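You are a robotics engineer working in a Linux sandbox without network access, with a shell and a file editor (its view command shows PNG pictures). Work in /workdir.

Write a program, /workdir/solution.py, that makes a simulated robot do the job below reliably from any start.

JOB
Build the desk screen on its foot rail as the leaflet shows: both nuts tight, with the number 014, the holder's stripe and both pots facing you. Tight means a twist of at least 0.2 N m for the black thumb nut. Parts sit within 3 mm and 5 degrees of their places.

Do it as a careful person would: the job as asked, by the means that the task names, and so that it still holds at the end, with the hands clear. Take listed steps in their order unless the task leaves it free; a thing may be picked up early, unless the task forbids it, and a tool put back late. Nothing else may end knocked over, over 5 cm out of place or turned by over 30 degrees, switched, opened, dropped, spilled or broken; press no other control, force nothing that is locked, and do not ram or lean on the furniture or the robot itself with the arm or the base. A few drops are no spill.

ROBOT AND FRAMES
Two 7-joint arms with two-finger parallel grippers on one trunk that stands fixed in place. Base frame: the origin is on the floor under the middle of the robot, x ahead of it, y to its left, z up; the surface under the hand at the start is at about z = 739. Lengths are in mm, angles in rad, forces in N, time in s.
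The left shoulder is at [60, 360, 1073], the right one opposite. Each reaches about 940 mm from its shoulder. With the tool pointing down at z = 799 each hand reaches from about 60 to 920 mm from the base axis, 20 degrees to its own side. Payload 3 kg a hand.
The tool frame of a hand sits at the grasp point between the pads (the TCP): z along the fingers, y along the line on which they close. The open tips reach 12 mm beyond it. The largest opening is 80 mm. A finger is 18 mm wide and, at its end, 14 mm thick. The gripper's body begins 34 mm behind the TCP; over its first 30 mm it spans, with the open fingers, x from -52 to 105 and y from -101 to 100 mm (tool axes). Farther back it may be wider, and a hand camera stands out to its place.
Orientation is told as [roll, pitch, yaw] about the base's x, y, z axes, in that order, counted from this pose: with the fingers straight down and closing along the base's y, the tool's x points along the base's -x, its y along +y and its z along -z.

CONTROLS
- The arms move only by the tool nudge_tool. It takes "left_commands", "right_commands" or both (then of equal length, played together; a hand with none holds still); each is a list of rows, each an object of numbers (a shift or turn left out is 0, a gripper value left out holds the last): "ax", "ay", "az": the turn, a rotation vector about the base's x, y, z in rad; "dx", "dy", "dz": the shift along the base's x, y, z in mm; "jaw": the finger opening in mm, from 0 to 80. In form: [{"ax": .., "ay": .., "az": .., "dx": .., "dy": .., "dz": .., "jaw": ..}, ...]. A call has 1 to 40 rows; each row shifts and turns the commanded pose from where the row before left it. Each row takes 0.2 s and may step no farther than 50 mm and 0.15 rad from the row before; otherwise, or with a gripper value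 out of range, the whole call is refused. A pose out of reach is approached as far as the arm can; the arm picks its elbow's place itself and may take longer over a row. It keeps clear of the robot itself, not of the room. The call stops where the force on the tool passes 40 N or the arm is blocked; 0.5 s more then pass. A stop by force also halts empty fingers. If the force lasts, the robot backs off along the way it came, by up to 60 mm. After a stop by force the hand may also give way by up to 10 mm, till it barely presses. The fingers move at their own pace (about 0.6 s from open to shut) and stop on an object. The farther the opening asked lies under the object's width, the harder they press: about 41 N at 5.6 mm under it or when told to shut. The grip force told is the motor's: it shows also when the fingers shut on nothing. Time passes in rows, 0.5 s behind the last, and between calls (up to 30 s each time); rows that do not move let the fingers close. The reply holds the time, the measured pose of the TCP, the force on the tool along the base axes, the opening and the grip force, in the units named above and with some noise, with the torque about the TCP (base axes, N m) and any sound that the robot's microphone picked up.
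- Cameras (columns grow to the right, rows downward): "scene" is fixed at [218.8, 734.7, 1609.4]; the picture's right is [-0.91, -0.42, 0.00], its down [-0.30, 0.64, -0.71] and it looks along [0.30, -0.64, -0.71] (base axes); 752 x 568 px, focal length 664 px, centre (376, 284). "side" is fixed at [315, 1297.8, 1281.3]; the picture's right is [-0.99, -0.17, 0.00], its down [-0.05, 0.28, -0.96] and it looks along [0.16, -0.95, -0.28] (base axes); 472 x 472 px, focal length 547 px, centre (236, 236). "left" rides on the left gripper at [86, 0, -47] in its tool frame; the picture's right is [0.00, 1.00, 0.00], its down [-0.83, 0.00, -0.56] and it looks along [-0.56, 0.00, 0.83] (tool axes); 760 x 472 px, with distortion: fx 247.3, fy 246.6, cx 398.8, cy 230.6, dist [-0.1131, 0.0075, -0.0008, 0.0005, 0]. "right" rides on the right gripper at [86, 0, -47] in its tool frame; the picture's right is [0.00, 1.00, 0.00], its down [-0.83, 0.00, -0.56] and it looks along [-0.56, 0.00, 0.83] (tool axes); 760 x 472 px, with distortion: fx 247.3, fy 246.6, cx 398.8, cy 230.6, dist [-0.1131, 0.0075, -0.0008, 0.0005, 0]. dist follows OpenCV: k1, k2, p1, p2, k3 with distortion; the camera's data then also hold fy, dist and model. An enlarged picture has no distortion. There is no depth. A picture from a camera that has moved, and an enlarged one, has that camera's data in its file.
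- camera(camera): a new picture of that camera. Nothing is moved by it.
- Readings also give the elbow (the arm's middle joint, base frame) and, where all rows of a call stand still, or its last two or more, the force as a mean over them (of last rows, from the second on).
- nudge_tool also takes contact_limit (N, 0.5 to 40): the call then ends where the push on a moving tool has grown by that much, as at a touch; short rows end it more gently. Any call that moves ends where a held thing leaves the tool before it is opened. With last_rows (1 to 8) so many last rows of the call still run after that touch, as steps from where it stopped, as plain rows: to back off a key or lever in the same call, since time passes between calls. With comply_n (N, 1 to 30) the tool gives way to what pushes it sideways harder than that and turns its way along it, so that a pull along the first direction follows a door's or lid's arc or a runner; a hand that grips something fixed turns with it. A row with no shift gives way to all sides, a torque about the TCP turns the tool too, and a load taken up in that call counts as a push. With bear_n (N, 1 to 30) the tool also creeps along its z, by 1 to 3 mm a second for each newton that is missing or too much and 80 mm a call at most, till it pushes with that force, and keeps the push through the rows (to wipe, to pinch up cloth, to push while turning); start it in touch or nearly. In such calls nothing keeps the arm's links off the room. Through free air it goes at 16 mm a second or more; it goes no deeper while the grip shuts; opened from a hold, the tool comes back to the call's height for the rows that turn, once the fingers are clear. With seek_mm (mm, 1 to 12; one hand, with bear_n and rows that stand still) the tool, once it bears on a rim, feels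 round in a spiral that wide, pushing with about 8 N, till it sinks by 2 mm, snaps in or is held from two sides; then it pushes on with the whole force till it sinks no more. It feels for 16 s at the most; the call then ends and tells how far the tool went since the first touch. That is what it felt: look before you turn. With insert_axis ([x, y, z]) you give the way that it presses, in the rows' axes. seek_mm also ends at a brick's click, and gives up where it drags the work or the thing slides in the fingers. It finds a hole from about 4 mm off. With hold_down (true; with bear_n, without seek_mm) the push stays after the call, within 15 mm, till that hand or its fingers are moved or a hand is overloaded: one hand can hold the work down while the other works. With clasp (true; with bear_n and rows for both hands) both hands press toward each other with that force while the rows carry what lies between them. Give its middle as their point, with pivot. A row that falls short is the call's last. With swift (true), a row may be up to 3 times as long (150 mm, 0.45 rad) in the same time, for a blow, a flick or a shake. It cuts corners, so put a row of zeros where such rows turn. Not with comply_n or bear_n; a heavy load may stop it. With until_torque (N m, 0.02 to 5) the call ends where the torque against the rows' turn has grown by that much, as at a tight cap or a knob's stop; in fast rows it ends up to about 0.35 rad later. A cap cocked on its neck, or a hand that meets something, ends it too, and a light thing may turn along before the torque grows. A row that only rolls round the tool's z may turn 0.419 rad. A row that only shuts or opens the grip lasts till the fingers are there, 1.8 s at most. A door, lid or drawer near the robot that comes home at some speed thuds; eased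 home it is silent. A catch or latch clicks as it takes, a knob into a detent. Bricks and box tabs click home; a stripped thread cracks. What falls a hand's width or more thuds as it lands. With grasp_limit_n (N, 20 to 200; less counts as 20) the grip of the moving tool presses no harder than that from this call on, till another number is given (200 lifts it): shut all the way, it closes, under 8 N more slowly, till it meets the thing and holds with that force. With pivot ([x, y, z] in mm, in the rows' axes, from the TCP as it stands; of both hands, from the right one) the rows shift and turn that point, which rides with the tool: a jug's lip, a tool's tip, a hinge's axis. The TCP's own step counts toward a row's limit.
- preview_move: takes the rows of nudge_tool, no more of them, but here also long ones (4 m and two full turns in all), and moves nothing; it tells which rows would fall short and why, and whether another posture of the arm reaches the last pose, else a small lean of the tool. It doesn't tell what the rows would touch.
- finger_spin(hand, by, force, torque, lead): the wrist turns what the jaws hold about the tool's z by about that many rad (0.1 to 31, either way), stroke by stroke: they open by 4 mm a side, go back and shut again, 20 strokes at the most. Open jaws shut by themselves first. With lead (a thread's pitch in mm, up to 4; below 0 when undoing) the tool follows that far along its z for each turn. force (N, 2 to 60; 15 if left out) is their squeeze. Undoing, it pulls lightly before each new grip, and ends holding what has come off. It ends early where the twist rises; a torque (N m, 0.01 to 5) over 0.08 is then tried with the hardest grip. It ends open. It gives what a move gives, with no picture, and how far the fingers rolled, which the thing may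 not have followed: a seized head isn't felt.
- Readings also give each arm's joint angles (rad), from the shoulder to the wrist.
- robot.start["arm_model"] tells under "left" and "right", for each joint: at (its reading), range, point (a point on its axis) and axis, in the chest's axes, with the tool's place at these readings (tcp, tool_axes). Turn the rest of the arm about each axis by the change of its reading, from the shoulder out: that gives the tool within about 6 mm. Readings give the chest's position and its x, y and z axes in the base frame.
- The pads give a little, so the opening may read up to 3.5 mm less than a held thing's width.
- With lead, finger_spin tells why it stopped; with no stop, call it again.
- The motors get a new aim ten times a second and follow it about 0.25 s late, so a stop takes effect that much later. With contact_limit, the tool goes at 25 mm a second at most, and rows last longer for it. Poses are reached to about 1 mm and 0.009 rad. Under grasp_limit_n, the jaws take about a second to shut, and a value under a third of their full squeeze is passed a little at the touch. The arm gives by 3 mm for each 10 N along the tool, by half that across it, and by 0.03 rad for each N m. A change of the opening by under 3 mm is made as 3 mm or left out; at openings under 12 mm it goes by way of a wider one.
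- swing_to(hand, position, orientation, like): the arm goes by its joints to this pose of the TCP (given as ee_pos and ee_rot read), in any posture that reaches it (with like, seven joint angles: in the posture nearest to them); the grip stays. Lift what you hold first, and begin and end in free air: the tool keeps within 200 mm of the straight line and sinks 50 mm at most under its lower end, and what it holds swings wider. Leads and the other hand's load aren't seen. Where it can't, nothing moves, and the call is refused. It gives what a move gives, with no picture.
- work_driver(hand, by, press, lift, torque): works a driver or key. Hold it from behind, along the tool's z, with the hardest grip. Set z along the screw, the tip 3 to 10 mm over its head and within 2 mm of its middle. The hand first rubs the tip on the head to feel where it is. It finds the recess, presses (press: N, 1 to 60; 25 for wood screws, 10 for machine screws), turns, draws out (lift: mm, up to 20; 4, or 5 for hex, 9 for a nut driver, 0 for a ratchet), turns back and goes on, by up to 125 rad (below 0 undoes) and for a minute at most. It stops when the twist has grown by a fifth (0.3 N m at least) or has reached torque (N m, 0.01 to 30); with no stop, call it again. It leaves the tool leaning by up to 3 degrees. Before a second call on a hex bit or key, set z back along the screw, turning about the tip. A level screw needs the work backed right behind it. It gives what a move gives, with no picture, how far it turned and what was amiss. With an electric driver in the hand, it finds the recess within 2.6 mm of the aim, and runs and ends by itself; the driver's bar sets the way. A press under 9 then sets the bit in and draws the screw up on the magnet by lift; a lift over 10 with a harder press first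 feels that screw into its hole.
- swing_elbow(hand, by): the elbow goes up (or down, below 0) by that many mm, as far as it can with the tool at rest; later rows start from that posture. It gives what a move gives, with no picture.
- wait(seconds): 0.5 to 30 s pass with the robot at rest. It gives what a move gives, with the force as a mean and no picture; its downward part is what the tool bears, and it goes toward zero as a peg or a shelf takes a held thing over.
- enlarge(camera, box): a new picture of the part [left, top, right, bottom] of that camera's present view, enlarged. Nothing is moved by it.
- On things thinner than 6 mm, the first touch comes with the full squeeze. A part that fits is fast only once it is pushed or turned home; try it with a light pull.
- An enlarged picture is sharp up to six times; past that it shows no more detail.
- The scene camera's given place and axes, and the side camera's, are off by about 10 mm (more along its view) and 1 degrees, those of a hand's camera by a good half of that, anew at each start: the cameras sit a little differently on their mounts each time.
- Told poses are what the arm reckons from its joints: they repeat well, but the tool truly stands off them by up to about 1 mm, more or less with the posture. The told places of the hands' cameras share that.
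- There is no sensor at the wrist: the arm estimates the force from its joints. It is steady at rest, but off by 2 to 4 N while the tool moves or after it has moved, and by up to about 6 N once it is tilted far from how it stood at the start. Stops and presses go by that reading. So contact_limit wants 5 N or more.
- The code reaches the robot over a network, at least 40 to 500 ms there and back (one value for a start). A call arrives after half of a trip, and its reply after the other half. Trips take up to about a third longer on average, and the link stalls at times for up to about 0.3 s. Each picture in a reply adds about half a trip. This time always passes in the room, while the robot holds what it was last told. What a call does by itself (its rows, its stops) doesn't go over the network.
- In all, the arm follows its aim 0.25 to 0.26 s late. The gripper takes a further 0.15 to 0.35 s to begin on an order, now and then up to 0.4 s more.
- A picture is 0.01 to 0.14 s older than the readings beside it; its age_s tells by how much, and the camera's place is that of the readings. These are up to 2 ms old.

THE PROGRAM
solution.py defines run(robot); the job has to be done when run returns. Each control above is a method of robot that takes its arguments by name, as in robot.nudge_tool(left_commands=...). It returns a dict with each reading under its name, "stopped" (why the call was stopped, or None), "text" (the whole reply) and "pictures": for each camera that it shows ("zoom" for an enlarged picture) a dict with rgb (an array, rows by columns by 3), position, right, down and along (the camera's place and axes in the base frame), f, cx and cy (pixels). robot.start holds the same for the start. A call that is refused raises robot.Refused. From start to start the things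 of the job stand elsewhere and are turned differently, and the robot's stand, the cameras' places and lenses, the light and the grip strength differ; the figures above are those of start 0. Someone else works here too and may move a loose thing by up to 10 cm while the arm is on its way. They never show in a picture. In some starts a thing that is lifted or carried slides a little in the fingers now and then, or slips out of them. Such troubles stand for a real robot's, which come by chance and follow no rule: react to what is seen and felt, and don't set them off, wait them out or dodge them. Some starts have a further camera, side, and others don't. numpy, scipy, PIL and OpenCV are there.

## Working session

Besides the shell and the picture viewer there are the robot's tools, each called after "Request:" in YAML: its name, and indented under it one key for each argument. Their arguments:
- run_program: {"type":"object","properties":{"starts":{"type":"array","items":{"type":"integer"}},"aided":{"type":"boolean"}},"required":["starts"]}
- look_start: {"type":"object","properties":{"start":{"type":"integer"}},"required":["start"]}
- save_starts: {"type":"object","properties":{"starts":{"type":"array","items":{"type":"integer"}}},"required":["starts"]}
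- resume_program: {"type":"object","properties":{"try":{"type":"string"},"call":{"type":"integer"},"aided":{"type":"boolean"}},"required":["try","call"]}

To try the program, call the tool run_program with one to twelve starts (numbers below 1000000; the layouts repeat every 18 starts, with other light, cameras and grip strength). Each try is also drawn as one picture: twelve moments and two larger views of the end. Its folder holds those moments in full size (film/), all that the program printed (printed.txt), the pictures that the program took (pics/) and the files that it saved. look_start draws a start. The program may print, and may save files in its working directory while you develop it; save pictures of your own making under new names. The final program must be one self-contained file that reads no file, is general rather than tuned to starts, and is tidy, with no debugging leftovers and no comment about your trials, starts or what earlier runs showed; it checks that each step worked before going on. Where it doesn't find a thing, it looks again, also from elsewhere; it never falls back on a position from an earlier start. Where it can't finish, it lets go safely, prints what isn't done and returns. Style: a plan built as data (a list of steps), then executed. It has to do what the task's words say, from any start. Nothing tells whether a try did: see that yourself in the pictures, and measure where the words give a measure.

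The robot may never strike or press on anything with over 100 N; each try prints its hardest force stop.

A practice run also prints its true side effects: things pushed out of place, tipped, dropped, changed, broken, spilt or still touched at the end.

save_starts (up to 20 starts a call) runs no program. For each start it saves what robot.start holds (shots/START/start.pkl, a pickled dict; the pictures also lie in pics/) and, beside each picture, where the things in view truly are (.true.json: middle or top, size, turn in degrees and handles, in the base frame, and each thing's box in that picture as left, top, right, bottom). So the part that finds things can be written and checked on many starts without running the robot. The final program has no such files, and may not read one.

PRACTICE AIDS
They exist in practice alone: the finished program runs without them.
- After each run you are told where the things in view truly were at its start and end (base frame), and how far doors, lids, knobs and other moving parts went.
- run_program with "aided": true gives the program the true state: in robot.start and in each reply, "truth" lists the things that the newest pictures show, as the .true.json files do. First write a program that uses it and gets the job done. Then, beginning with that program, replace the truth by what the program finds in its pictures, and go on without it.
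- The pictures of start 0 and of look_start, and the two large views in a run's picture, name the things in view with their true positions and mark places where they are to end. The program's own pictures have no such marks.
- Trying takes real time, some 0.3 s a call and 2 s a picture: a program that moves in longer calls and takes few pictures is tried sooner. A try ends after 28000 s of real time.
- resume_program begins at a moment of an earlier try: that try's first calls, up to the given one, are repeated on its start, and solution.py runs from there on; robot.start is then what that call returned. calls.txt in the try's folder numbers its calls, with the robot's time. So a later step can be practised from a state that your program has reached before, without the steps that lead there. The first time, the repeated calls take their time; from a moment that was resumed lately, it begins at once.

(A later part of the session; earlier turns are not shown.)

Request:
resume_program:
  try: "024_start7"
  call: 498
  aided: true

```text
start 7: the program ran to its end; ended at 1212 s after 113 calls; force stops 0; side effects: none; picture: runs/026_start7/film.png
truly, at the start (base frame, mm): grooved post middle [668.0, -155.0, 865.0], turned 157.0 degrees; grooved post middle [469.0, -454.0, 865.0], turned 123.0 degrees; cloth panel middle [440.0, 449.0, 792.0], turned 14.0 degrees; cloth panel middle [458.0, 377.0, 792.0], turned 14.0 degrees; pocket rail middle [471.0, 62.0, 749.0], turned -77.0 degrees; green pen cup middle [671.0, -42.0, 773.0], turned 46.0 degrees; orange clip caddy middle [808.0, -96.0, 754.0], turned -142.0 degrees; top rail middle [395.0, -14.0, 741.0], turned -80.0 degrees; blue number holder middle [364.0, -183.0, 753.0], turned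 -83.0 degrees; figure zero tile middle [306.0, 93.0, 765.0], turned -84.0 degrees; figure one tile middle [313.0, 29.0, 765.0], turned -84.0 degrees; figure four tile middle [298.0, 161.0, 765.0], turned -84.0 degrees; black thumb nut middle [521.0, -180.0, 742.0], turned 79.0 degrees; black thumb nut middle [642.0, -459.0, 742.0], turned 162.0 degrees; desk screen leaflet middle [784.0, 419.0, 866.0], turned -81.0 degrees; panel stand middle [449.0, 413.0, 750.0], turned -76.0 degrees
truly, at the end (base frame, mm): grooved post middle [619.0, -188.0, 882.0], turned -79.0 degrees; grooved post middle [538.0, 240.0, 882.0], turned 99.0 degrees; cloth panel middle [578.0, 25.0, 933.0], turned -79.0 degrees; cloth panel middle [578.0, 26.0, 801.0], turned -79.0 degrees; pocket rail middle [573.0, 24.0, 867.0], turned -79.0 degrees; green pen cup middle [456.0, -493.0, 773.0], turned -79.0 degrees; orange clip caddy middle [487.0, -362.0, 754.0], turned -170.0 degrees; top rail middle [580.0, 28.0, 992.0], turned -79.0 degrees; blue number holder middle [364.0, -183.0, 753.0], turned -83.0 degrees; figure zero tile middle [306.0, 93.0, 765.0], turned -84.0 degrees; figure one tile middle [313.0, 29.0, 765.0], turned -84.0 degrees; figure four tile middle [298.0, 161.0, 765.0], turned -84.0 degrees; black thumb nut middle [521.0, -180.0, 742.0], turned 79.0 degrees; black thumb nut middle [538.0, 240.0, 1008.0], turned -160.0 degrees; panel stand middle [449.0, 413.0, 750.0], turned -76.0 degrees; desk screen leaflet middle [784.0, 419.0, 866.0], turned -81.0 degrees
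free 0.13 0.16 0.15 0.23 0.25 0.19 0.17 0.14 [137.0] -0.122
shut 0.07 41.3 [-0.005, -0.009, 1.098]
0 0.53 0.32 0.32 55 [131.0] 28.1 None []
1 0.51 0.29 0.32 47 [124.0] 28.1 None []
2 0.31 0.29 0.35 38 [121.0] 28.8 None []
3 0.29 0.38 0.27 29 [120.0] 29.0 None []
4 0.36 0.23 0.22 20 [121.0] 28.6 None []
5 0.36 0.42 0.37 12 [119.0] 28.1 None []
6 0.36 0.34 0.34 4 [118.0] 28.8 None []
7 0.36 0.33 0.35 -5 [117.0] 29.0 None []
8 0.31 0.30 0.31 -14 [117.0] 28.3 None []
9 0.36 0.36 0.33 -22 [116.0] 28.3 None []
0 0.08 -15 [118.0]; 1 0.10 -7 [120.0]; 2 0.14 2 [121.0]; 3 0.06 11 [121.0]; 4 0.01 19 [123.0]; 5 0.03 28 [131.0]; 6 0.04 36 [140.0]; 7 0.17 45 [148.0]; 8 0.13 54 [157.0]; 9 0.13 63 [166.0]; 10 0.04 71 [174.0]; 11 0.22 80 [-177.0]; 12 0.18 89 [-168.0]; 13 0.13 97 [-160.0]; open 0.18
```

```bash
cd /workdir/dev; wc -l src/*; cat build.sh; cat src/00_head.py src/10_geometry.py src/20_shape.py src/25_parts.py
```

```text
     9 src/00_head.py
   145 src/10_geometry.py
   129 src/20_shape.py
   129 src/25_parts.py
    29 src/26_steps.py
    82 src/27_grips.py
   184 src/30_fit.py
   221 src/35_survey.py
   163 src/37_find.py
   229 src/40_arm.py
    70 src/50_world.py
   230 src/60_plan.py
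   318 src/70_skills.py
     9 src/80_run.py
  1947 total
#!/bin/bash
# build.sh [extra files appended]
cd /workdir/dev; python3 - "$@" <<'P'
import glob,sys
parts=[open(f).read().strip('\n') for f in sorted(glob.glob('src/*.py'))+sys.argv[1:]]
open('/workdir/solution.py','w').write('\n\n\n'.join(parts)+'\n')
P
python3 -c "import ast;ast.parse(open('/workdir/solution.py').read())"; wc -l /workdir/solution.py
"""Builds the desk screen on its foot rail as the leaflet shows."""
import itertools
from dataclasses import dataclass
from functools import cached_property

import cv2
import numpy as np
from scipy import ndimage
from scipy.spatial.transform import Rotation
# ---------------------------------------------------------------- poses and boxes

X, Y, Z = np.eye(3)


def unit(v):
    v = np.asarray(v, float)
    return v / (np.linalg.norm(v, axis=-1, keepdims=True) + 1e-12)


def pose(p=(0, 0, 0), R=None):
    """A 4 x 4 pose from a place and a rotation matrix."""
    T = np.eye(4)
    T[:3, 3] = p
    if R is not None:
        T[:3, :3] = R
    return T


def turn(rotvec):
    return cv2.Rodrigues(np.asarray(rotvec, float))[0]


def rotvec(R):
    return Rotation.from_matrix(R).as_rotvec()


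def inverse(T):
    return pose(-T[:3, :3].T @ T[:3, 3], T[:3, :3].T)


def apply(T, points):
    return np.asarray(points, float) @ T[:3, :3].T + T[:3, 3]


def transformed(poses, rows, points=True):
    """Each of the points (or directions) under each of the poses."""
    result = rows @ poses[:, :3, :3].transpose(0, 2, 1)
    return result + poses[:, None, :3, 3] if points else result


def shifted(T, step):
    """The pose moved by a step in base axes."""
    return pose(step) @ T


def twisted(T, about, by):
    """The pose turned by a rotation vector (base axes) round a point."""
    return pose(about, turn(by)) @ pose(-np.asarray(about, float)) @ T


def frame(z, y):
    """The rotation with that z axis and its y axis as near as can be to y."""
    z = unit(z)
    x = unit(np.cross(y, z))
    return np.column_stack([x, np.cross(z, x), z])


def between(A, B, share):
    w = rotvec(B[:3, :3] @ A[:3, :3].T)
    return pose(A[:3, 3] + share * (B[:3, 3] - A[:3, 3]), turn(share * w) @ A[:3, :3])


def apart(A, B):
    """Distance and angle between two poses."""
    cosine = (np.trace(A[:3, :3].T @ B[:3, :3]) - 1) / 2
    return np.linalg.norm(A[:3, 3] - B[:3, 3]), np.arccos(np.clip(cosine, -1, 1))


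class Boxes:
    """Oriented boxes: middles (n, 3), axes as columns (n, 3, 3) and half sizes (n, 3)."""

    def __init__(self, middle=(), axes=(), half=()):
        self.middle = np.reshape(middle, (-1, 3)).astype(float)
        self.axes = np.reshape(axes, (-1, 3, 3)).astype(float)
        self.half = np.reshape(half, (-1, 3)).astype(float)

    @staticmethod
    def spanning(corners):
        """Upright boxes from pairs of opposite corners."""
        corners = np.reshape(corners, (-1, 2, 3))
        return Boxes(corners.mean(1), [np.eye(3)] * len(corners), np.ptp(corners, axis=1) / 2)

    @staticmethod
    def join(many):
        many = list(many) + [Boxes()]
        return Boxes(*(np.concatenate([getattr(b, key) for b in many]) for key in ("middle", "axes", "half")))

    def __len__(self):
        return len(self.middle)

    def __getitem__(self, which):
        return Boxes(self.middle[which], self.axes[which], self.half[which])

    def at(self, T):
        """The boxes under a pose, or under each of many poses."""
        T = np.reshape(T, (-1, 4, 4))
        return Boxes(transformed(T, self.middle), T[:, None, :3, :3] @ self.axes, np.tile(self.half, (len(T), 1)))

    def grown(self, by):
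        return Boxes(self.middle, self.axes, np.maximum(self.half + by, 0.01))

    def corners(self):
        signs = np.array(list(itertools.product((-1, 1), repeat=3)))
        return self.middle[:, None] + np.einsum("bij,bkj->bki", self.axes, signs * self.half[:, None])

    def contain(self, points):
        """For each point and box, whether the point is inside."""
        local = np.einsum("pbi,bij->pbj", points[:, None] - self.middle, self.axes)
        return (np.abs(local) <= self.half).all(-1)

    def crossing(self, eye, points):
        """Where the rays from the eye (0) to the points (1) enter and leave each box."""
        start, half = np.einsum("bi,bij->jb", eye - self.middle, self.axes)[:, None], self.half.T[:, None]
        way = (points - eye) @ self.axes.transpose(2, 1, 0) + 1e-9
        a, b = (-half - start) / way, (half - start) / way
        return np.minimum(a, b).max(0), np.maximum(a, b).min(0)

    def hide(self, eye, points):
        """Which points are hidden from the eye."""
        if not len(self) or not len(points):
            return np.zeros(len(points), bool)
        enter, leave = self.crossing(eye, points)
        return ((enter < leave) & (enter < 1) & (leave > 0)).any(1)

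    def gaps(self, other, far=60.0):
        """For each box the gap to the nearest of the other boxes, by separating axes (at most far)."""
        result = np.full(len(self), far)
        if not len(self) or not len(other):
            return result
        if len(self) > 3000:
            return np.concatenate([self[k:k + 3000].gaps(other, far) for k in range(0, len(self), 3000)])
        offset = self.middle[:, None] - other.middle
        outside = np.abs(offset.transpose(1, 0, 2) @ other.axes).transpose(1, 0, 2) - other.half
        rough = np.linalg.norm(np.maximum(outside, 0), axis=-1) - np.linalg.norm(self.half, axis=1)[:, None]
        i, j = np.nonzero(rough < far)
        A, B = self.axes[i].transpose(0, 2, 1), other.axes[j].transpose(0, 2, 1)
        mixed = np.cross(A[:, :, None], B[:, None]).reshape(-1, 9, 3)
        tests = unit(np.concatenate([A, B, mixed], 1))
        gap = np.abs(tests @ offset[i, j][:, :, None])[..., 0]
        gap -= (np.abs(tests @ self.axes[i]) * self.half[i][:, None]).sum(-1)
        gap -= (np.abs(tests @ other.axes[j]) * other.half[j][:, None]).sum(-1)
        gap[np.linalg.norm(tests, axis=-1) < 0.5] = -1e9
        np.minimum.at(result, i, gap.max(1, initial=-1e9))
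        return result
# ---------------------------------------------------------------- shapes

COLOURS = GREY, WOOD, BLACK, BLUE, GREEN, ORANGE = range(6)  # white counts as grey


class Shape:
    """A solid of blocks and rods less some cuts, with samples of its edges and of its coloured faces.

    An edge sample is a row: point, direction, the normals of its two faces, the radius of its rounding.
    A face sample is a row: point, normal, colour, the weight it has in a match.
    """

    STEP = 1.25

    def __init__(self, size, blocks=(), cuts=(), rods=(), marks=(), perch=0.0):
        """blocks: (corner, corner, rounding, colour); cuts: (corner, corner); rods along z: (x, y, z0, z1,
        radius, colour); marks on a face: (outline, normal, colour); perch: how far over the table its stand
        holds it. All lengths are multiplied by size."""
        self.levels = sorted({0.0, size * perch})
        blocks = [(*size * np.array(b[:2], float), *b[2:]) for b in blocks]
        cuts = size * np.array(cuts, float)
        rods = [(*size * np.array(rod[:5], float), rod[5]) for rod in rods]
        marks = [(size * outline, normal, colour) for outline, normal, colour in marks]
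        spans = [b[:2] for b in blocks] + [((x - r, y - r, z0), (x + r, y + r, z1)) for x, y, z0, z1, r, _ in rods]
        self.boxes = Boxes.spanning(spans)
        self.cuts = Boxes.spanning(cuts)
        self.round = np.arange(len(spans)) >= len(blocks)
        self.opaque = self.boxes.grown(-0.5)
        self.opaque.half[self.round, :2] *= 0.72
        self.hull = Boxes.spanning([self.boxes.corners().min((0, 1)), self.boxes.corners().max((0, 1))])
        self.middle = self.boxes.middle[0]
        edges = [self._box_edges(box, b[2]) for box, b in zip(self.boxes, blocks)]
        edges += [self._box_edges(box, 0.0) for box in self.cuts]
        edges += [self._rod_edges(*rod[:5]) for rod in rods]
        edges += [self.line(a, b, n, n) for outline, n, _ in marks for a, b in zip(outline, np.roll(outline, 1, 0))]
        self.edges = np.concatenate(edges)
        colours = [b[3] for b in blocks] + [rod[5] for rod in rods]
        faces = [self._box_faces(box, colour, marks) for box, colour in zip(self.opaque.grown(0.5), colours)]
        faces += [[np.r_[np.mean(outline, 0), normal, colour, 4]] for outline, normal, colour in marks]
        self.faces = np.concatenate(faces)

    @classmethod
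    def line(cls, a, b, n1, n2, radius=0.0, trim=0.0):
        a, b = np.asarray(a, float), np.asarray(b, float)
        length = np.linalg.norm(b - a)
        count = max(1, round((length - 2 * trim) / cls.STEP))
        share = (trim + (np.arange(count) + 0.5) / count * (length - 2 * trim)) / length
        return np.c_[a + share[:, None] * (b - a), np.tile(np.r_[unit(b - a), n1, n2, radius], (count, 1))]

    def filled(self, points):
        beside = self.round & (np.linalg.norm((points[:, None] - self.boxes.middle)[..., :2], axis=-1) > self.boxes.half[:, 0])
        return (self.boxes.contain(points) & ~beside).any(1) & ~self.cuts.contain(points).any(1)

    def _box_edges(self, box, rounding):
        """The stretches of a box's edges that are edges of the whole solid."""
        middle, half, rows = box.middle[0], box.half[0], []
        radii = np.broadcast_to(rounding, 3)
        for k, a, b in itertools.product(range(3), (-1, 1), (-1, 1)):
            along, u, v = np.roll(np.eye(3), -k, 0)
            at = middle + (a * u + b * v) * half
            samples = self.line(at - along * half, at + along * half, a * u, b * v, radii[k], radii.max())
            ways = np.array([u + v, u - v, -u + v, -u - v])
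            full = np.array([self.filled(samples[:, :3] + 0.2 * way) for way in ways]).T
            convex, concave = full.sum(1) == 1, full.sum(1) == 3
            out = np.where(convex[:, None], -ways[full.argmax(1)], ways[full.argmin(1)])
            samples[:, 6:9], samples[:, 9:12] = out * u, out * v
            samples[concave, 12] = 0
            rows.append(samples[convex | concave])
        return np.concatenate(rows)

    def _rod_edges(self, x, y, z0, z1, radius):
        rows = [self.line((x + a * radius, y + b * radius, z0), (x + a * radius, y + b * radius, z1),
                          a * X, b * Y, -radius, 1.0) for a in (-1, 1) for b in (-1, 1)]
        angles = np.linspace(0, 2 * np.pi, max(16, round(2 * np.pi * radius / self.STEP)), endpoint=False)
        for z, end in ((z0, -Z), (z1, Z)):
            for out in np.c_[np.cos(angles), np.sin(angles), 0 * angles]:
                rows.append([np.r_[(x, y, z) + radius * out, np.cross(Z, out), out, end, 0.0]])
        return np.concatenate(rows)

    def _box_faces(self, box, colour, marks):
        middle, half, rows = box.middle[0], box.half[0], []
        counts = np.clip(np.round(half / 7), 1, 14).astype(int)
        for k, side in itertools.product(range(3), (-1, 1)):
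            grid = [[side] if i == k else ((np.arange(n) + 0.5) / n * 2 - 1) for i, n in enumerate(counts)]
            points = middle + np.array(list(itertools.product(*grid))) * half
            normal = side * np.eye(3)[k]
            bare = ~self.cuts.grown(1.5).contain(points).any(1) & ~self.filled(points + 2 * half.min() * normal)
            for outline, _, _ in marks:
                bare &= ~Boxes.spanning([np.min(outline, 0), np.max(outline, 0)]).grown(1.5).contain(points)[:, 0]
            rows += [np.r_[p, normal, colour, 1 if colour != BLACK else 2] for p in points[bare]]
        return np.reshape(rows, (-1, 8))

    def hides(self, eye, points):
        """Which points (in the shape's frame) it hides from the eye; its cuts let the sight through."""
        enter, leave = self.opaque.crossing(eye, points)
        leave = np.minimum(leave, 1)
        blocked = (enter < leave) & (leave > 0)
        if len(self.cuts):
            opens, closes = self.cuts.grown(0.6).crossing(eye, points)
            blocked &= ~((opens[:, None] <= enter[..., None]) & (closes[:, None] >= leave[..., None])).any(-1)
        return blocked.any(1)

    def outline(self, eye, edges):
        """Where the edge samples show from the eye, how blurred they are, and which of them can be seen."""
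        point, along, n1, n2, radius = edges[:, :3], edges[:, 3:6], edges[:, 6:9], edges[:, 9:12], edges[:, 12:]
        round_rod, radius = radius[:, 0] < 0, np.abs(radius)
        axis = point - radius * (n1 + n2)
        sight = unit(eye - axis)
        f1, f2 = (sight * n1).sum(1), (sight * n2).sum(1)
        rim = (f1 > 0) != (f2 > 0)
        out = unit(np.cross(along, sight))
        out *= np.sign((out * (n1 + n2)).sum(1))[:, None]
        shown = axis + radius * np.where(rim[:, None], out, unit(n1 + n2))
        seen = (rim | ((f1 > 0) & (f2 > 0) & ~round_rod)) & (np.abs((sight * along).sum(1)) < 0.97)
        seen &= rim | (radius[:, 0] < 2)
        seen[seen] = ~self.hides(eye, shown[seen])
        return shown, np.where(rim, 0.0, 0.6 * radius[:, 0]), seen


class Wire:
    """Bare lines that are always in sight."""

    def __init__(self, lines):
        self.edges = np.concatenate([Shape.line(a, b, X, X, trim=0.5) for a, b in lines])
        self.middle = np.zeros(3)

    @staticmethod
    def outline(eye, edges):
        return edges[:, :3], np.zeros(len(edges)), np.ones(len(edges), bool)
# ---------------------------------------------------------------- the parts, in mm at the usual size
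# A part's x runs along the screen to the robot's right, its y away from the robot, its z up from its underside.

RAIL_TOP, SPIGOT_X, SPIGOT_TOP = 15.6, 205.5, 56.0
POST_TOP, STUD_TOP, PANEL_TOP, POCKET_RAIL_TOP, TOP_RAIL_TOP = 222.3, 248.0, 95.2, 30.0, 14.0
POCKET_X, POCKET_TOP, PEG_X, PEG_LENGTH, HOLDER_TOP, SLOT_FLOOR = 100.2, 22.1, 40.0, 11.0, 16.0, 3.5
TILES = {"tile 0": (-40.1, 17.8), "tile 1": (-1.1, 12.8), "tile 4": (40.0, 19.8)}  # the slot's x, half the width
POTS = {"caddy": (-POCKET_X, 38.0, ORANGE), "cup": (POCKET_X, 75.0, GREEN)}
HOOK = 24.0  # how far a pot's hook reaches down from its rim
FIGURES = {"tile 0": [(-8.2, 23, -8.2, 41), (8.2, 23, 8.2, 41), (-3.5, 18.1, 3.5, 18.1), (-3.5, 45.8, 3.5, 45.8)],
           "tile 1": [(2.2, 15.5, 2.2, 44), (-7, 39.8, 0, 45.3)],
           "tile 4": [(5.7, 15.6, 5.7, 42), (-9, 24.7, 14, 24.7), (-9.5, 27.8, 3, 43)]}  # strokes: x, z to x, z
SIDES = (-1, 1)
STANDS = ("post board", "tile stand", "holder rest")
LONG = ("panel", "top rail", "pocket rail", "post")
FACES = (Z, Y, -Y, -Z, X, -X)
RESTS = {"post": (Z, X, Y), "panel": (Z, Y), "pocket rail": (Z, -Z, -Y), "top rail": (Z, Y), "nut": (Z, X),
         "post board": (Z,), "tile stand": (Z,), "holder rest": (Z, Y)}  # what can be up, if not any of the faces


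def ring(x, z, radius):
    angles = np.linspace(0, 2 * np.pi, 12, endpoint=False)
    return np.c_[x + radius * np.cos(angles), radius * np.sin(angles), np.full(12, z)]


def shape_of(kind, size):
    """The shape of a kind of part, for a kit of that relative size."""
    def pot(top, colour):
        return dict(blocks=[((-28, -22, 0), (28, 22, top), (1, 1, 4.7), colour),
                            ((-10, 22, top - 4), (10, 30, top), 0, colour),
                            ((-9.7, 26.8, top - HOOK), (9.7, 29.8, top - 4), 0.6, colour)],
                    cuts=[((-25.3, -19.3, 3), (25.3, 19.3, top))])

    def stroke(x0, z0, x1, z1):
        a, b = np.array([(x0, -3 / size, z0), (x1, -3 / size, z1)])
        side = 1.9 * unit(np.cross(b - a, Y))
        return np.array([a - side, b - side, b + side, a + side]), -Y, GREY

    stripe = np.array([(-55.3, -11.9, 4.2), (55.3, -11.9, 4.2), (55.3, -11.9, 9.7), (-55.3, -11.9, 9.7)])
    plans = {
        "foot rail": dict(blocks=[((-223.6, -16.1, 0), (223.6, 16.1, RAIL_TOP), 1.6, GREY)]
                          + [((k * SPIGOT_X - 5.85, -5.85, RAIL_TOP), (k * SPIGOT_X + 5.85, 5.85, SPIGOT_TOP), 1.5, BLACK)
                             for k in SIDES]
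                          + [((k * 223.6, -11.9, 0), (k * 245.5, 11.9, 2.5), 0, GREY) for k in SIDES]),
        "post": dict(blocks=[((-16, -12, 0), (16, 12, POST_TOP), 1, GREY)],
                     cuts=[((k * 9.1, -6.4, 0), (k * 16, 6.4, POST_TOP)) for k in SIDES],
                     rods=[(0, 0, POST_TOP, STUD_TOP, 2.8, GREY)], perch=12),
        "panel": dict(blocks=[((-195.6, -6.05, 0), (195.6, 6.05, PANEL_TOP), 1, WOOD)], perch=8),
        "pocket rail": dict(blocks=[((-195.6, -6, 0), (195.6, 6, POCKET_RAIL_TOP), 1.1, GREY)]
                            + [((k * POCKET_X - 13.4, -17.1, 1), (k * POCKET_X + 13.4, -6, POCKET_TOP), 0.5, BLACK)
                               for k in SIDES],
                            cuts=[((k * POCKET_X - 10.4, -14, 4), (k * POCKET_X + 10.4, -9, POCKET_TOP)) for k in SIDES]),
        "top rail": dict(blocks=[((-223.5, -13.1, 0), (223.5, 13.1, TOP_RAIL_TOP), 0, GREY)],
                         marks=[(ring(k * x, TOP_RAIL_TOP, r), Z, BLACK) for k in SIDES
                                for x, r in ((SPIGOT_X, 3.9), (PEG_X, 4.3))]),
        "nut": dict(rods=[(0, 0, 3.5, 16, 13.5, BLACK), (0, 0, 0, 3.5, 7, BLACK)], marks=[(ring(0, 16, 3.35), Z, BLACK)]),
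        "holder": dict(blocks=[((-65.8, -11.9, 0), (65.8, 11.9, HOLDER_TOP), 1.3, BLUE)],
                       cuts=[((x - half - 0.55, -3.5 / size, SLOT_FLOOR), (x + half + 0.55, 3.5 / size, HOLDER_TOP))
                             for x, half in TILES.values()],
                       rods=[(k * PEG_X, 0, -PEG_LENGTH, 0, 3.0, BLUE) for k in SIDES], marks=[(stripe, -Y, GREY)], perch=5),
        **{name: dict(blocks=[((-half, -3 / size, 0), (half, 3 / size, 52), 0.7, BLUE)], perch=4,
                      marks=[stroke(*ends) for ends in FIGURES[name]])
           for name, (_, half) in TILES.items()},
        **{name: pot(top, colour) for name, (_, top, colour) in POTS.items()},
        "post board": dict(blocks=[((-70, -35, 0), (70, 35, 12), 1, WOOD)]
                           + [((k * 35 - 5.5, -5.5, 12), (k * 35 + 5.5, 5.5, 30), 1, WOOD) for k in SIDES]),
        "tile stand": dict(blocks=[((-95, -18, 0), (95, 18, 15), 1, WOOD)]),
        "holder rest": dict(blocks=[((-70, -20, 0), (70, 20, 16), 1, WOOD)]),
    }
    return Shape(size, **plans[kind])


@dataclass(eq=False)
class Part:
    kind: str
    shape: Shape
    pose: np.ndarray = None
    merit: float = 0.0   # how well the last survey bore it out
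    fixed: bool = False  # built into the screen

    @property
    def boxes(self):
        return self.shape.boxes.at(self.pose)

    @property
    def opaque(self):
        return self.shape.opaque.at(self.pose)

    @property
    def middle(self):
        return apply(self.pose, self.shape.middle)


def lowest(shape, T):
    return shape.boxes.at(T).corners()[..., 2].min()


def resting(shape, up, yaw, place, level):
    """The pose of a shape that lies on a level surface, with that axis up and its middle over the place."""
    T = pose((*place[:2], 0), turn(yaw * Z) @ frame(up, np.roll(up, -1)).T) @ pose(-shape.middle)
    return shifted(T, (level - lowest(shape, T)) * Z)


def tippy(shape, T):
    """Whether a shape that stands like that is easily tipped over."""
    corners = shape.boxes.corners().reshape(-1, 3)
    heights = corners @ T[2, :3]
    return np.ptp(heights) > 3 * np.sort(np.ptp(corners[heights < heights.min() + 1], axis=0))[1]


def levelled(shape, T, most):
    """The pose with its most upright axis set upright, if that moves no part of the shape by more than most."""
    axis = T[:3, np.abs(T[2, :3]).argmax()]
    level = twisted(T, apply(T, shape.middle), np.cross(axis * np.sign(axis[2]), Z))
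    corners = shape.hull.corners()[0]
    return level if np.abs(apply(level, corners) - apply(T, corners)).max() < most else None


def on_table(shape, T, table, most=2.5):
    """The pose set flat on the table, if it nearly is so."""
    level = levelled(shape, T, most)
    if level is not None and abs(lowest(shape, level) - table) < most:
        return shifted(level, (table - lowest(shape, level)) * Z)


def leeway_about(T, axis, across, along, about, tip):
    """Leeway in a pose's own axes, from that across, along and about an axis of the base frame, and tipping it."""
    share = (axis @ T[:3, :3]) ** 2
    return np.r_[share / along ** 2 + (1 - share) / across ** 2, share / about ** 2 + (1 - share) / tip ** 2] ** -0.5
```

```bash
cd /workdir/dev; cat src/26_steps.py src/27_grips.py src/30_fit.py
```

```text
# ---------------------------------------------------------------- the plan: the leaflet's steps in their order

@dataclass(frozen=True)
class Step:
    name: str
    kind: str     # the part that goes in
    place: tuple  # where it ends, from the middle of the foot rail's underside
    seat: str     # the part that takes it
    depth: float  # how far it slides down into or onto that part
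    joint: tuple = (0, 0, 0)  # its point that meets the seat first, on either side


DECK = RAIL_TOP + POST_TOP + TOP_RAIL_TOP
PLAN = [
    Step("left post", "post", (-SPIGOT_X, 0, RAIL_TOP), "foot rail", SPIGOT_TOP - RAIL_TOP),
    Step("right post", "post", (SPIGOT_X, 0, RAIL_TOP), "foot rail", SPIGOT_TOP - RAIL_TOP),
    Step("lower panel", "panel", (0, 0, RAIL_TOP), "post", POST_TOP, (195, 0, 0)),
    Step("pocket rail", "pocket rail", (0, 0, RAIL_TOP + PANEL_TOP), "post", POST_TOP - PANEL_TOP, (195, 0, 0)),
    Step("upper panel", "panel", (0, 0, RAIL_TOP + PANEL_TOP + POCKET_RAIL_TOP), "post",
         POST_TOP - PANEL_TOP - POCKET_RAIL_TOP, (195, 0, 0)),
    Step("top rail", "top rail", (0, 0, RAIL_TOP + POST_TOP), "post", STUD_TOP - POST_TOP, (SPIGOT_X, 0, 0)),
    Step("left nut", "nut", (-SPIGOT_X, 0, DECK), "top rail", STUD_TOP - POST_TOP - TOP_RAIL_TOP),
    Step("right nut", "nut", (SPIGOT_X, 0, DECK), "top rail", STUD_TOP - POST_TOP - TOP_RAIL_TOP),
    Step("holder", "holder", (0, 0, DECK), "top rail", PEG_LENGTH, (0, 0, -PEG_LENGTH)),
    *[Step(kind, kind, (x, 0, DECK + SLOT_FLOOR), "holder", HOLDER_TOP - SLOT_FLOOR) for kind, (x, _) in TILES.items()],
    *[Step(kind, kind, (x, -40, RAIL_TOP + PANEL_TOP + POCKET_TOP + 4 - top), "pocket rail", 16, (0, 28.5, top - 20))
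      for kind, (x, top, _) in POTS.items()],
]
LAST_STEP = {step.kind: step for step in PLAN}
# ---------------------------------------------------------------- the gripper and its grips

DOWN = np.diag([-1.0, 1.0, -1.0])  # the tool's axes at zero roll, pitch and yaw
OPEN = 80.0
FINGERS = 6  # how many of the hand's boxes are the fingers'


def pointing(yaw, pitch=0.0):
    return turn(yaw * Z) @ turn(pitch * Y) @ DOWN


def hand_boxes(opening):
    """The gripper in its tool frame: the fingers, then its body, its plug, its camera and its flange."""
    fingers = [((-half, k * (opening / 2 + inner), z0), (half, k * (opening / 2 + outer), z1)) for k in SIDES
               for half, inner, outer, z0, z1 in ((9, 0, 14.5, -6, 12), (9.5, 6, 20.5, -14, -6), (10.5, 11, 26, -34, -14))]
    return Boxes.spanning(fingers + [((-31, -102, -100), (31, 102, -34)), ((-53, -17, -80), (-31, 17, -34)),
                                     ((31, -18, -85), (108, 18, -36)), ((-48, -62, -160), (48, 62, -100))])


def hands_at(tools, openings, swept=0.0):
    """The gripper's boxes at many poses and openings, drawn out backward by swept."""
    shut = hand_boxes(0)
    boxes = Boxes(shut.middle - swept / 2 * Z, shut.axes, shut.half + swept / 2 * Z).at(tools)
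    spread = np.multiply.outer(np.broadcast_to(openings, len(tools)) / 2, np.sign(shut.middle[:, 1]))
    boxes.middle += (spread[..., None] * tools[:, None, :3, 1]).reshape(-1, 3)
    return boxes


def pinches(kind, size):
    """Where the pads can take a kind of part: (closing axis, width, the points between the pads, cost)."""
    if kind == "post":
        spots = [z * Z for z in (214, 217, 195, 150, 110, 60, 15)]
        return [(Y, 24, spots, 0), (X, 32, spots[2:], 0.6)]
    if kind == "nut":
        return [(turn(k * np.pi / 6 * Z)[0], 27, [12 * Z], 0) for k in range(6)] + [(Z, 16, [8 * Z], 1)]
    if kind in TILES:
        spots = [z * Z for z in (40, 26, 12)]
        return [(Y, 6 / size, spots, 0), (X, 2 * TILES[kind][1], spots, 1)]
    if kind in POTS:
        z = POTS[kind][1] - 11
        return [(X, 56, [(0, -12, z), (0, 0, z)], 0), (Y, 52, [(0, 4, z)], 0.6), (Y, 2.7, [(0, -20.65, z)], 1.5),
                (X, 2.7, [(k * 26.65, 0, z) for k in SIDES], 1.5)]
    width, height, z, places = {"panel": (12.1, PANEL_TOP, 77, (45, 90, 160)), "holder": (23.8, HOLDER_TOP, 8, (22, 56)),
                                "pocket rail": (12, POCKET_RAIL_TOP, 19, (35, 68, 150)),
                                "top rail": (26.2, TOP_RAIL_TOP, 7, (45, 90, 160))}[kind]
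    spots = [(x, 0, z) for x in (0, *places, *-np.array(places))]
    return [(Y, width, spots, 0)] + [(Z, height, [(x, 0, height / 2) for x, _, _ in spots], 0.3)] * (height < 60)


class Grips:
    """The ways to hold a part: the tool's poses in its frame, the widths between the pads and what each costs."""

    PAD, PAD_AHEAD = 9.0, 3.0  # half a pad's side, and how far its middle lies beyond the TCP

    def __init__(self, kind, shape, size):
        rows, half = [], shape.boxes.half[0]
        deepest = half - np.clip(0.4 * half, 1.2, 3.5) * (kind != "nut")
        for axis, width, spots, cost in pinches(kind, size):
            for spot, angle, side in itertools.product(size * np.array(spots), np.arange(16) * np.pi / 8, SIDES):
                way = turn(angle * axis) @ (X if axis[2] else Z)
                toward = np.sign(way) * (np.abs(way) > 0.6)
                tip = (spot - shape.middle) * toward + self.PAD * (abs(np.cos(angle)) + abs(np.sin(angle)))
                spot = spot - toward * np.maximum(tip - deepest, 0)
                rows.append((pose(spot - self.PAD_AHEAD * way, frame(way, side * axis)), size * width, cost))
        tools, widths, costs = map(np.array, zip(*rows))
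        pad = np.mgrid[-8:9:2, 0:1, -8:9:2].reshape(3, -1).T + self.PAD_AHEAD * Z
        borne = np.min([[shape.filled(apply(tool, pad + k * (width / 2 - 0.8) * Y)).mean() for k in SIDES]
                        for tool, width in zip(tools, widths)], axis=1)
        keep = (borne > 0.15) & [self._clears(shape, tool, width) for tool, width in zip(tools, widths)]
        self.tools, self.widths, self.costs = tools[keep], widths[keep], (costs + 1.5 * (1 - borne) ** 2)[keep]

    @staticmethod
    def _clears(shape, tool, width):
        hand = hand_boxes(width + 2)
        fingers = hand.middle[:FINGERS, None] + hand.half[:FINGERS, None] * np.mgrid[-1:1:5j, -1:1:3j, -1:1:5j].reshape(3, -1).T
        return not shape.filled(apply(tool, fingers.reshape(-1, 3))).any() and hand[FINGERS:].at(tool).gaps(shape.boxes).min() > 2


def like_poses(kind, T):
    """The poses in which a part looks and fits as it does in that one."""
    count = 12 if kind == "nut" else 2 if kind in ("post", "panel", "top rail") else 1
    return np.array([T @ pose(R=turn(2 * np.pi * k / count * Z)) for k in range(count)])
# ---------------------------------------------------------------- pictures and edge fitting

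class View:
    """An undistorted picture with the pose of its camera (columns: right, down, along) in the base frame."""

    def __init__(self, picture, camera, tool=None, screens=None, hand=0):
        self.rgb = np.ascontiguousarray(picture["rgb"])
        self.smooth = cv2.GaussianBlur(self.rgb.astype(np.float32), (0, 0), 0.8)
        self.f, self.centre = picture["f"], np.array([picture["cx"], picture["cy"]]) - 0.5
        self.size = np.array(self.rgb.shape[1::-1])
        self.camera, self.tool, self.hand = camera, tool, hand
        self.screens = Boxes() if screens is None else screens

    @property
    def eye(self):
        return self.camera[:3, 3]

    def project(self, points):
        """Pixels and depths of points in the base frame."""
        local = (points - self.eye) @ self.camera[:3, :3]
        depth = local[..., 2]
        return self.f * local[..., :2] / np.maximum(depth, 1)[..., None] + self.centre, depth

    def rays(self, pixels):
        local = (pixels - self.centre) / self.f
        return unit(np.concatenate([local, np.ones_like(local[..., :1])], -1) @ self.camera[:3, :3].T)

    def shows(self, pixels, depth, margin=2):
        u, v, (width, height) = pixels[..., 0], pixels[..., 1], self.size - 1 - margin
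        return (depth > 20) & (u > margin) & (u < width) & (v > margin) & (v < height)


class EdgeSearch:
    """The steps in a picture that lie across a shape's edges, out to some reach (mm) on both sides."""

    SPAN = 12

    def __init__(self, shape, T, view, reach, others):
        eye = apply(inverse(T), view.eye)
        pixels, depth = view.project(apply(T, shape.edges[:, :3]))
        inside = np.nonzero(view.shows(pixels, depth))[0]
        stride = max(1, round(3 * np.median(depth[inside]) / view.f), len(inside) // 900) if len(inside) else 1
        edges = shape.edges[inside[::stride]]
        points, blur, seen = shape.outline(eye, edges)
        points = apply(T, points)
        seen[seen] = ~Boxes.join([others, view.screens]).hide(view.eye, points[seen])
        self.points, self.blur, self.family = points[seen], blur[seen], np.abs(edges[seen, 3:6]).argmax(1)
        along = edges[seen, 3:6] @ T[:3, :3].T
        self.across = unit(np.cross(along, self.points - view.eye))
        pixels, _ = view.project(self.points)
        tangent = unit(view.project(self.points + 0.1 * along)[0] - pixels)
        normal = tangent[:, ::-1] * (1, -1)
        gain = ((view.project(self.points + 0.1 * self.across)[0] - pixels) * normal).sum(1) / 0.1
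        self.pixel = 1 / np.abs(gain)
        self.offset = self.strength = np.zeros((0, 1))
        if len(pixels):
            self._find_steps(view, pixels, tangent, normal * np.sign(gain)[:, None], reach)

    def _find_steps(self, view, pixels, tangent, normal, reach):
        pitch = np.maximum(0.7, max(0.25, reach / (self.SPAN - 2)) / self.pixel)[:, None]
        places = np.arange(-self.SPAN, self.SPAN + 1) * pitch
        grid = pixels[:, None] + places[..., None] * normal[:, None]
        profile = sum(cv2.remap(view.smooth, (grid + k * tangent[:, None]).astype(np.float32), None,
                                cv2.INTER_LINEAR, borderMode=cv2.BORDER_REPLICATE) for k in (-2.4, -0.8, 0.8, 2.4)) / 4
        light = (profile[:, 2:] + profile[:, :-2]).mean(-1) / 2
        step = np.linalg.norm(profile[:, 2:] - profile[:, :-2], axis=-1) / (light + 25)
        before, here, after = step[:, :-2], step[:, 1:-1], step[:, 2:]
        peak = (here >= before) & (here > after)
        fine = np.where(peak, 0.5 * (after - before) / (2 * here - before - after + 1e-9), 0)
        self.offset = (places[:, 2:-2] + fine * pitch) * self.pixel[:, None]
        self.strength = np.where(peak, here ** 2 / (here ** 2 + 0.045 ** 2) * (0.6 + 0.4 * np.minimum(here / 0.3, 1)), 0)


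def merged(searches):
    """One search with the samples of all."""
    for key in ("points", "family", "across", "blur", "pixel", "offset", "strength"):
        setattr(searches[0], key, np.concatenate([getattr(search, key) for search in searches]))
    return searches[0]


def edge_targets(search, moved, spread):
    """For samples moved by that much: how far they should go on, how surely, and how well they match."""
    variance = spread ** 2 + search.blur ** 2 + (0.6 * search.pixel) ** 2
    miss = search.offset - moved[:, None]
    like = search.strength * np.exp(-0.5 * miss ** 2 / variance[:, None])
    match = like.sum(1)
    return (like * miss).sum(1) / (match + 1e-9), match / (match + 0.12) / variance, np.minimum(match, 1)


@dataclass
class Fit:
    pose: np.ndarray
    support: float = 0.0      # the share of the edges in sight that the pictures show, each direction counting alike
    samples: int = 0
    doubt: np.ndarray = None  # covariance of the shift and the turn, in the shape's own axes

    @property
    def merit(self):
        return self.support * self.samples / (self.samples + 25)


def fit_pose(shape, T, views, reach, leeway=None, others=None, start=None):
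    """Lays a shape's edges on those in the pictures, from the pose start (or T) on.

    leeway: how far it may shift (mm) and turn (rad) from T along and about its own axes.
    """
    leeway = np.array([30, 30, 30, 0.3, 0.3, 0.3] if leeway is None else leeway, float)
    stiffness = np.diag(1 / leeway ** 2)
    now, others = (T if start is None else start), (Boxes() if others is None else others)
    for last in (False, False, False, True):
        searches = [EdgeSearch(shape, now, view, reach, others) for view in views]
        searches = [s for s in searches if len(s.points)]
        if not searches:
            return Fit(now, doubt=np.diag(leeway ** 2))
        found = merged(searches)
        across = found.across @ now[:3, :3]
        slope = np.c_[across, np.cross(apply(inverse(now), found.points) - shape.middle, across)]
        gone = inverse(T) @ now
        gone = np.r_[apply(gone, shape.middle) - shape.middle, rotvec(gone[:3, :3])]
        change = np.zeros(6)
        for spread in np.geomspace(reach / 2, max(0.15, reach / 6), 10):
            miss, weight, match = edge_targets(found, slope @ change, spread)
            normal = (slope.T * weight) @ slope / 8 + stiffness
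            change += np.linalg.solve(normal, slope.T @ (weight * miss) / 8 - stiffness @ (gone + change))
        now = now @ pose(shape.middle + change[:3], turn(change[3:])) @ pose(-shape.middle)
        if not last:
            reach = max(0.9, reach / 2.2, min(reach, np.abs(slope @ change).max()))
    match = edge_targets(found, slope @ change, 0.3)[2]
    weight = 1 / (np.bincount(found.family)[found.family] + 40)
    return Fit(now, float(np.average(match, weights=weight)), len(match), np.linalg.inv(normal))


def search_pose(shape, T, views, leeway, others, pivot=None):
    """As fit_pose, but it also tries from farther off in those directions that have much leeway."""
    def fit(start):
        return fit_pose(shape, T, views, 3.5, leeway, others, start)

    pivot = shape.middle if pivot is None else pivot
    strides = np.r_[[5.0] * 3, [5.0 / max(30, np.linalg.norm(shape.hull.corners() - pivot, axis=-1).max())] * 3]
    hops = [k * strides * way for way, free in zip(np.eye(6), leeway / strides) for k in range(-12, 13) if 0 < abs(k) < 2 * free]
    best = fit(T)
    for _ in range(4):
        rivals = [fit(best.pose @ pose(pivot + hop[:3], turn(hop[3:])) @ pose(-pivot)) for hop in hops
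                  if best.merit < 0.6 or np.abs(hop / strides).max() < 2.5]
        rival = max(rivals, key=lambda found: found.merit, default=best)
        if rival.merit < best.merit + 0.025:
            break
        best = rival
    return best


def adjust(views, parts, size):
    """Fits parts that lie flat on the table, the table's height, the kit's size and the tilt of each hand's camera
    to the views all at once. Moves the parts and the views; gives the size."""
    leeway = np.r_[10, 0.02, [0.003] * 6, [5, 5, 0.05] * len(parts)]
    gone = np.zeros(len(leeway))
    for reach in (5, 4, 3, 2):
        searches, slopes = [], []
        for k, part in enumerate(parts):
            others = Boxes.join(other.opaque for other in parts if other is not part)
            for view in views:
                search = EdgeSearch(part.shape, part.pose, view, reach, others)
                if len(search.points):
                    across, lever = search.across, search.points - (*part.middle[:2], lowest(part.shape, part.pose))
                    slope = np.zeros((len(across), len(leeway)))
                    slope[:, :2] = np.c_[across[:, 2], (across * lever).sum(1)]
                    slope[:, 2 + 3 * view.hand:][:, :3] = np.cross(across, search.points - view.tool[:3, 3]) @ view.tool[:3, :3]
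                    slope[:, 8 + 3 * k:][:, :3] = np.c_[across[:, :2], np.cross(lever, across)[:, 2]]
                    searches.append(search)
                    slopes.append(slope)
        found, slope, change = merged(searches), np.concatenate(slopes), np.zeros(len(leeway))
        for spread in np.geomspace(reach / 2, reach / 6, 8):
            miss, weight, _ = edge_targets(found, slope @ change, spread)
            change += np.linalg.solve((slope.T * weight) @ slope / 8 + np.diag(leeway ** -2),
                                      slope.T @ (weight * miss) / 8 - (gone + change) / leeway ** 2)
        gone, size = gone + change, size * (1 + change[1])
        for part, (x, y, yaw) in zip(parts, change[8:].reshape(-1, 3)):
            T, level = pose(part.middle + (x, y, 0), turn(yaw * Z) @ part.pose[:3, :3]), lowest(part.shape, part.pose)
            part.shape = shape_of(part.kind, size)
            T = T @ pose(-part.shape.middle)
            part.pose = shifted(T, (level + change[0] - lowest(part.shape, T)) * Z)
        for view in views:
            view.camera = view.tool @ pose(R=turn(change[2 + 3 * view.hand:][:3])) @ inverse(view.tool) @ view.camera
    return size
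```

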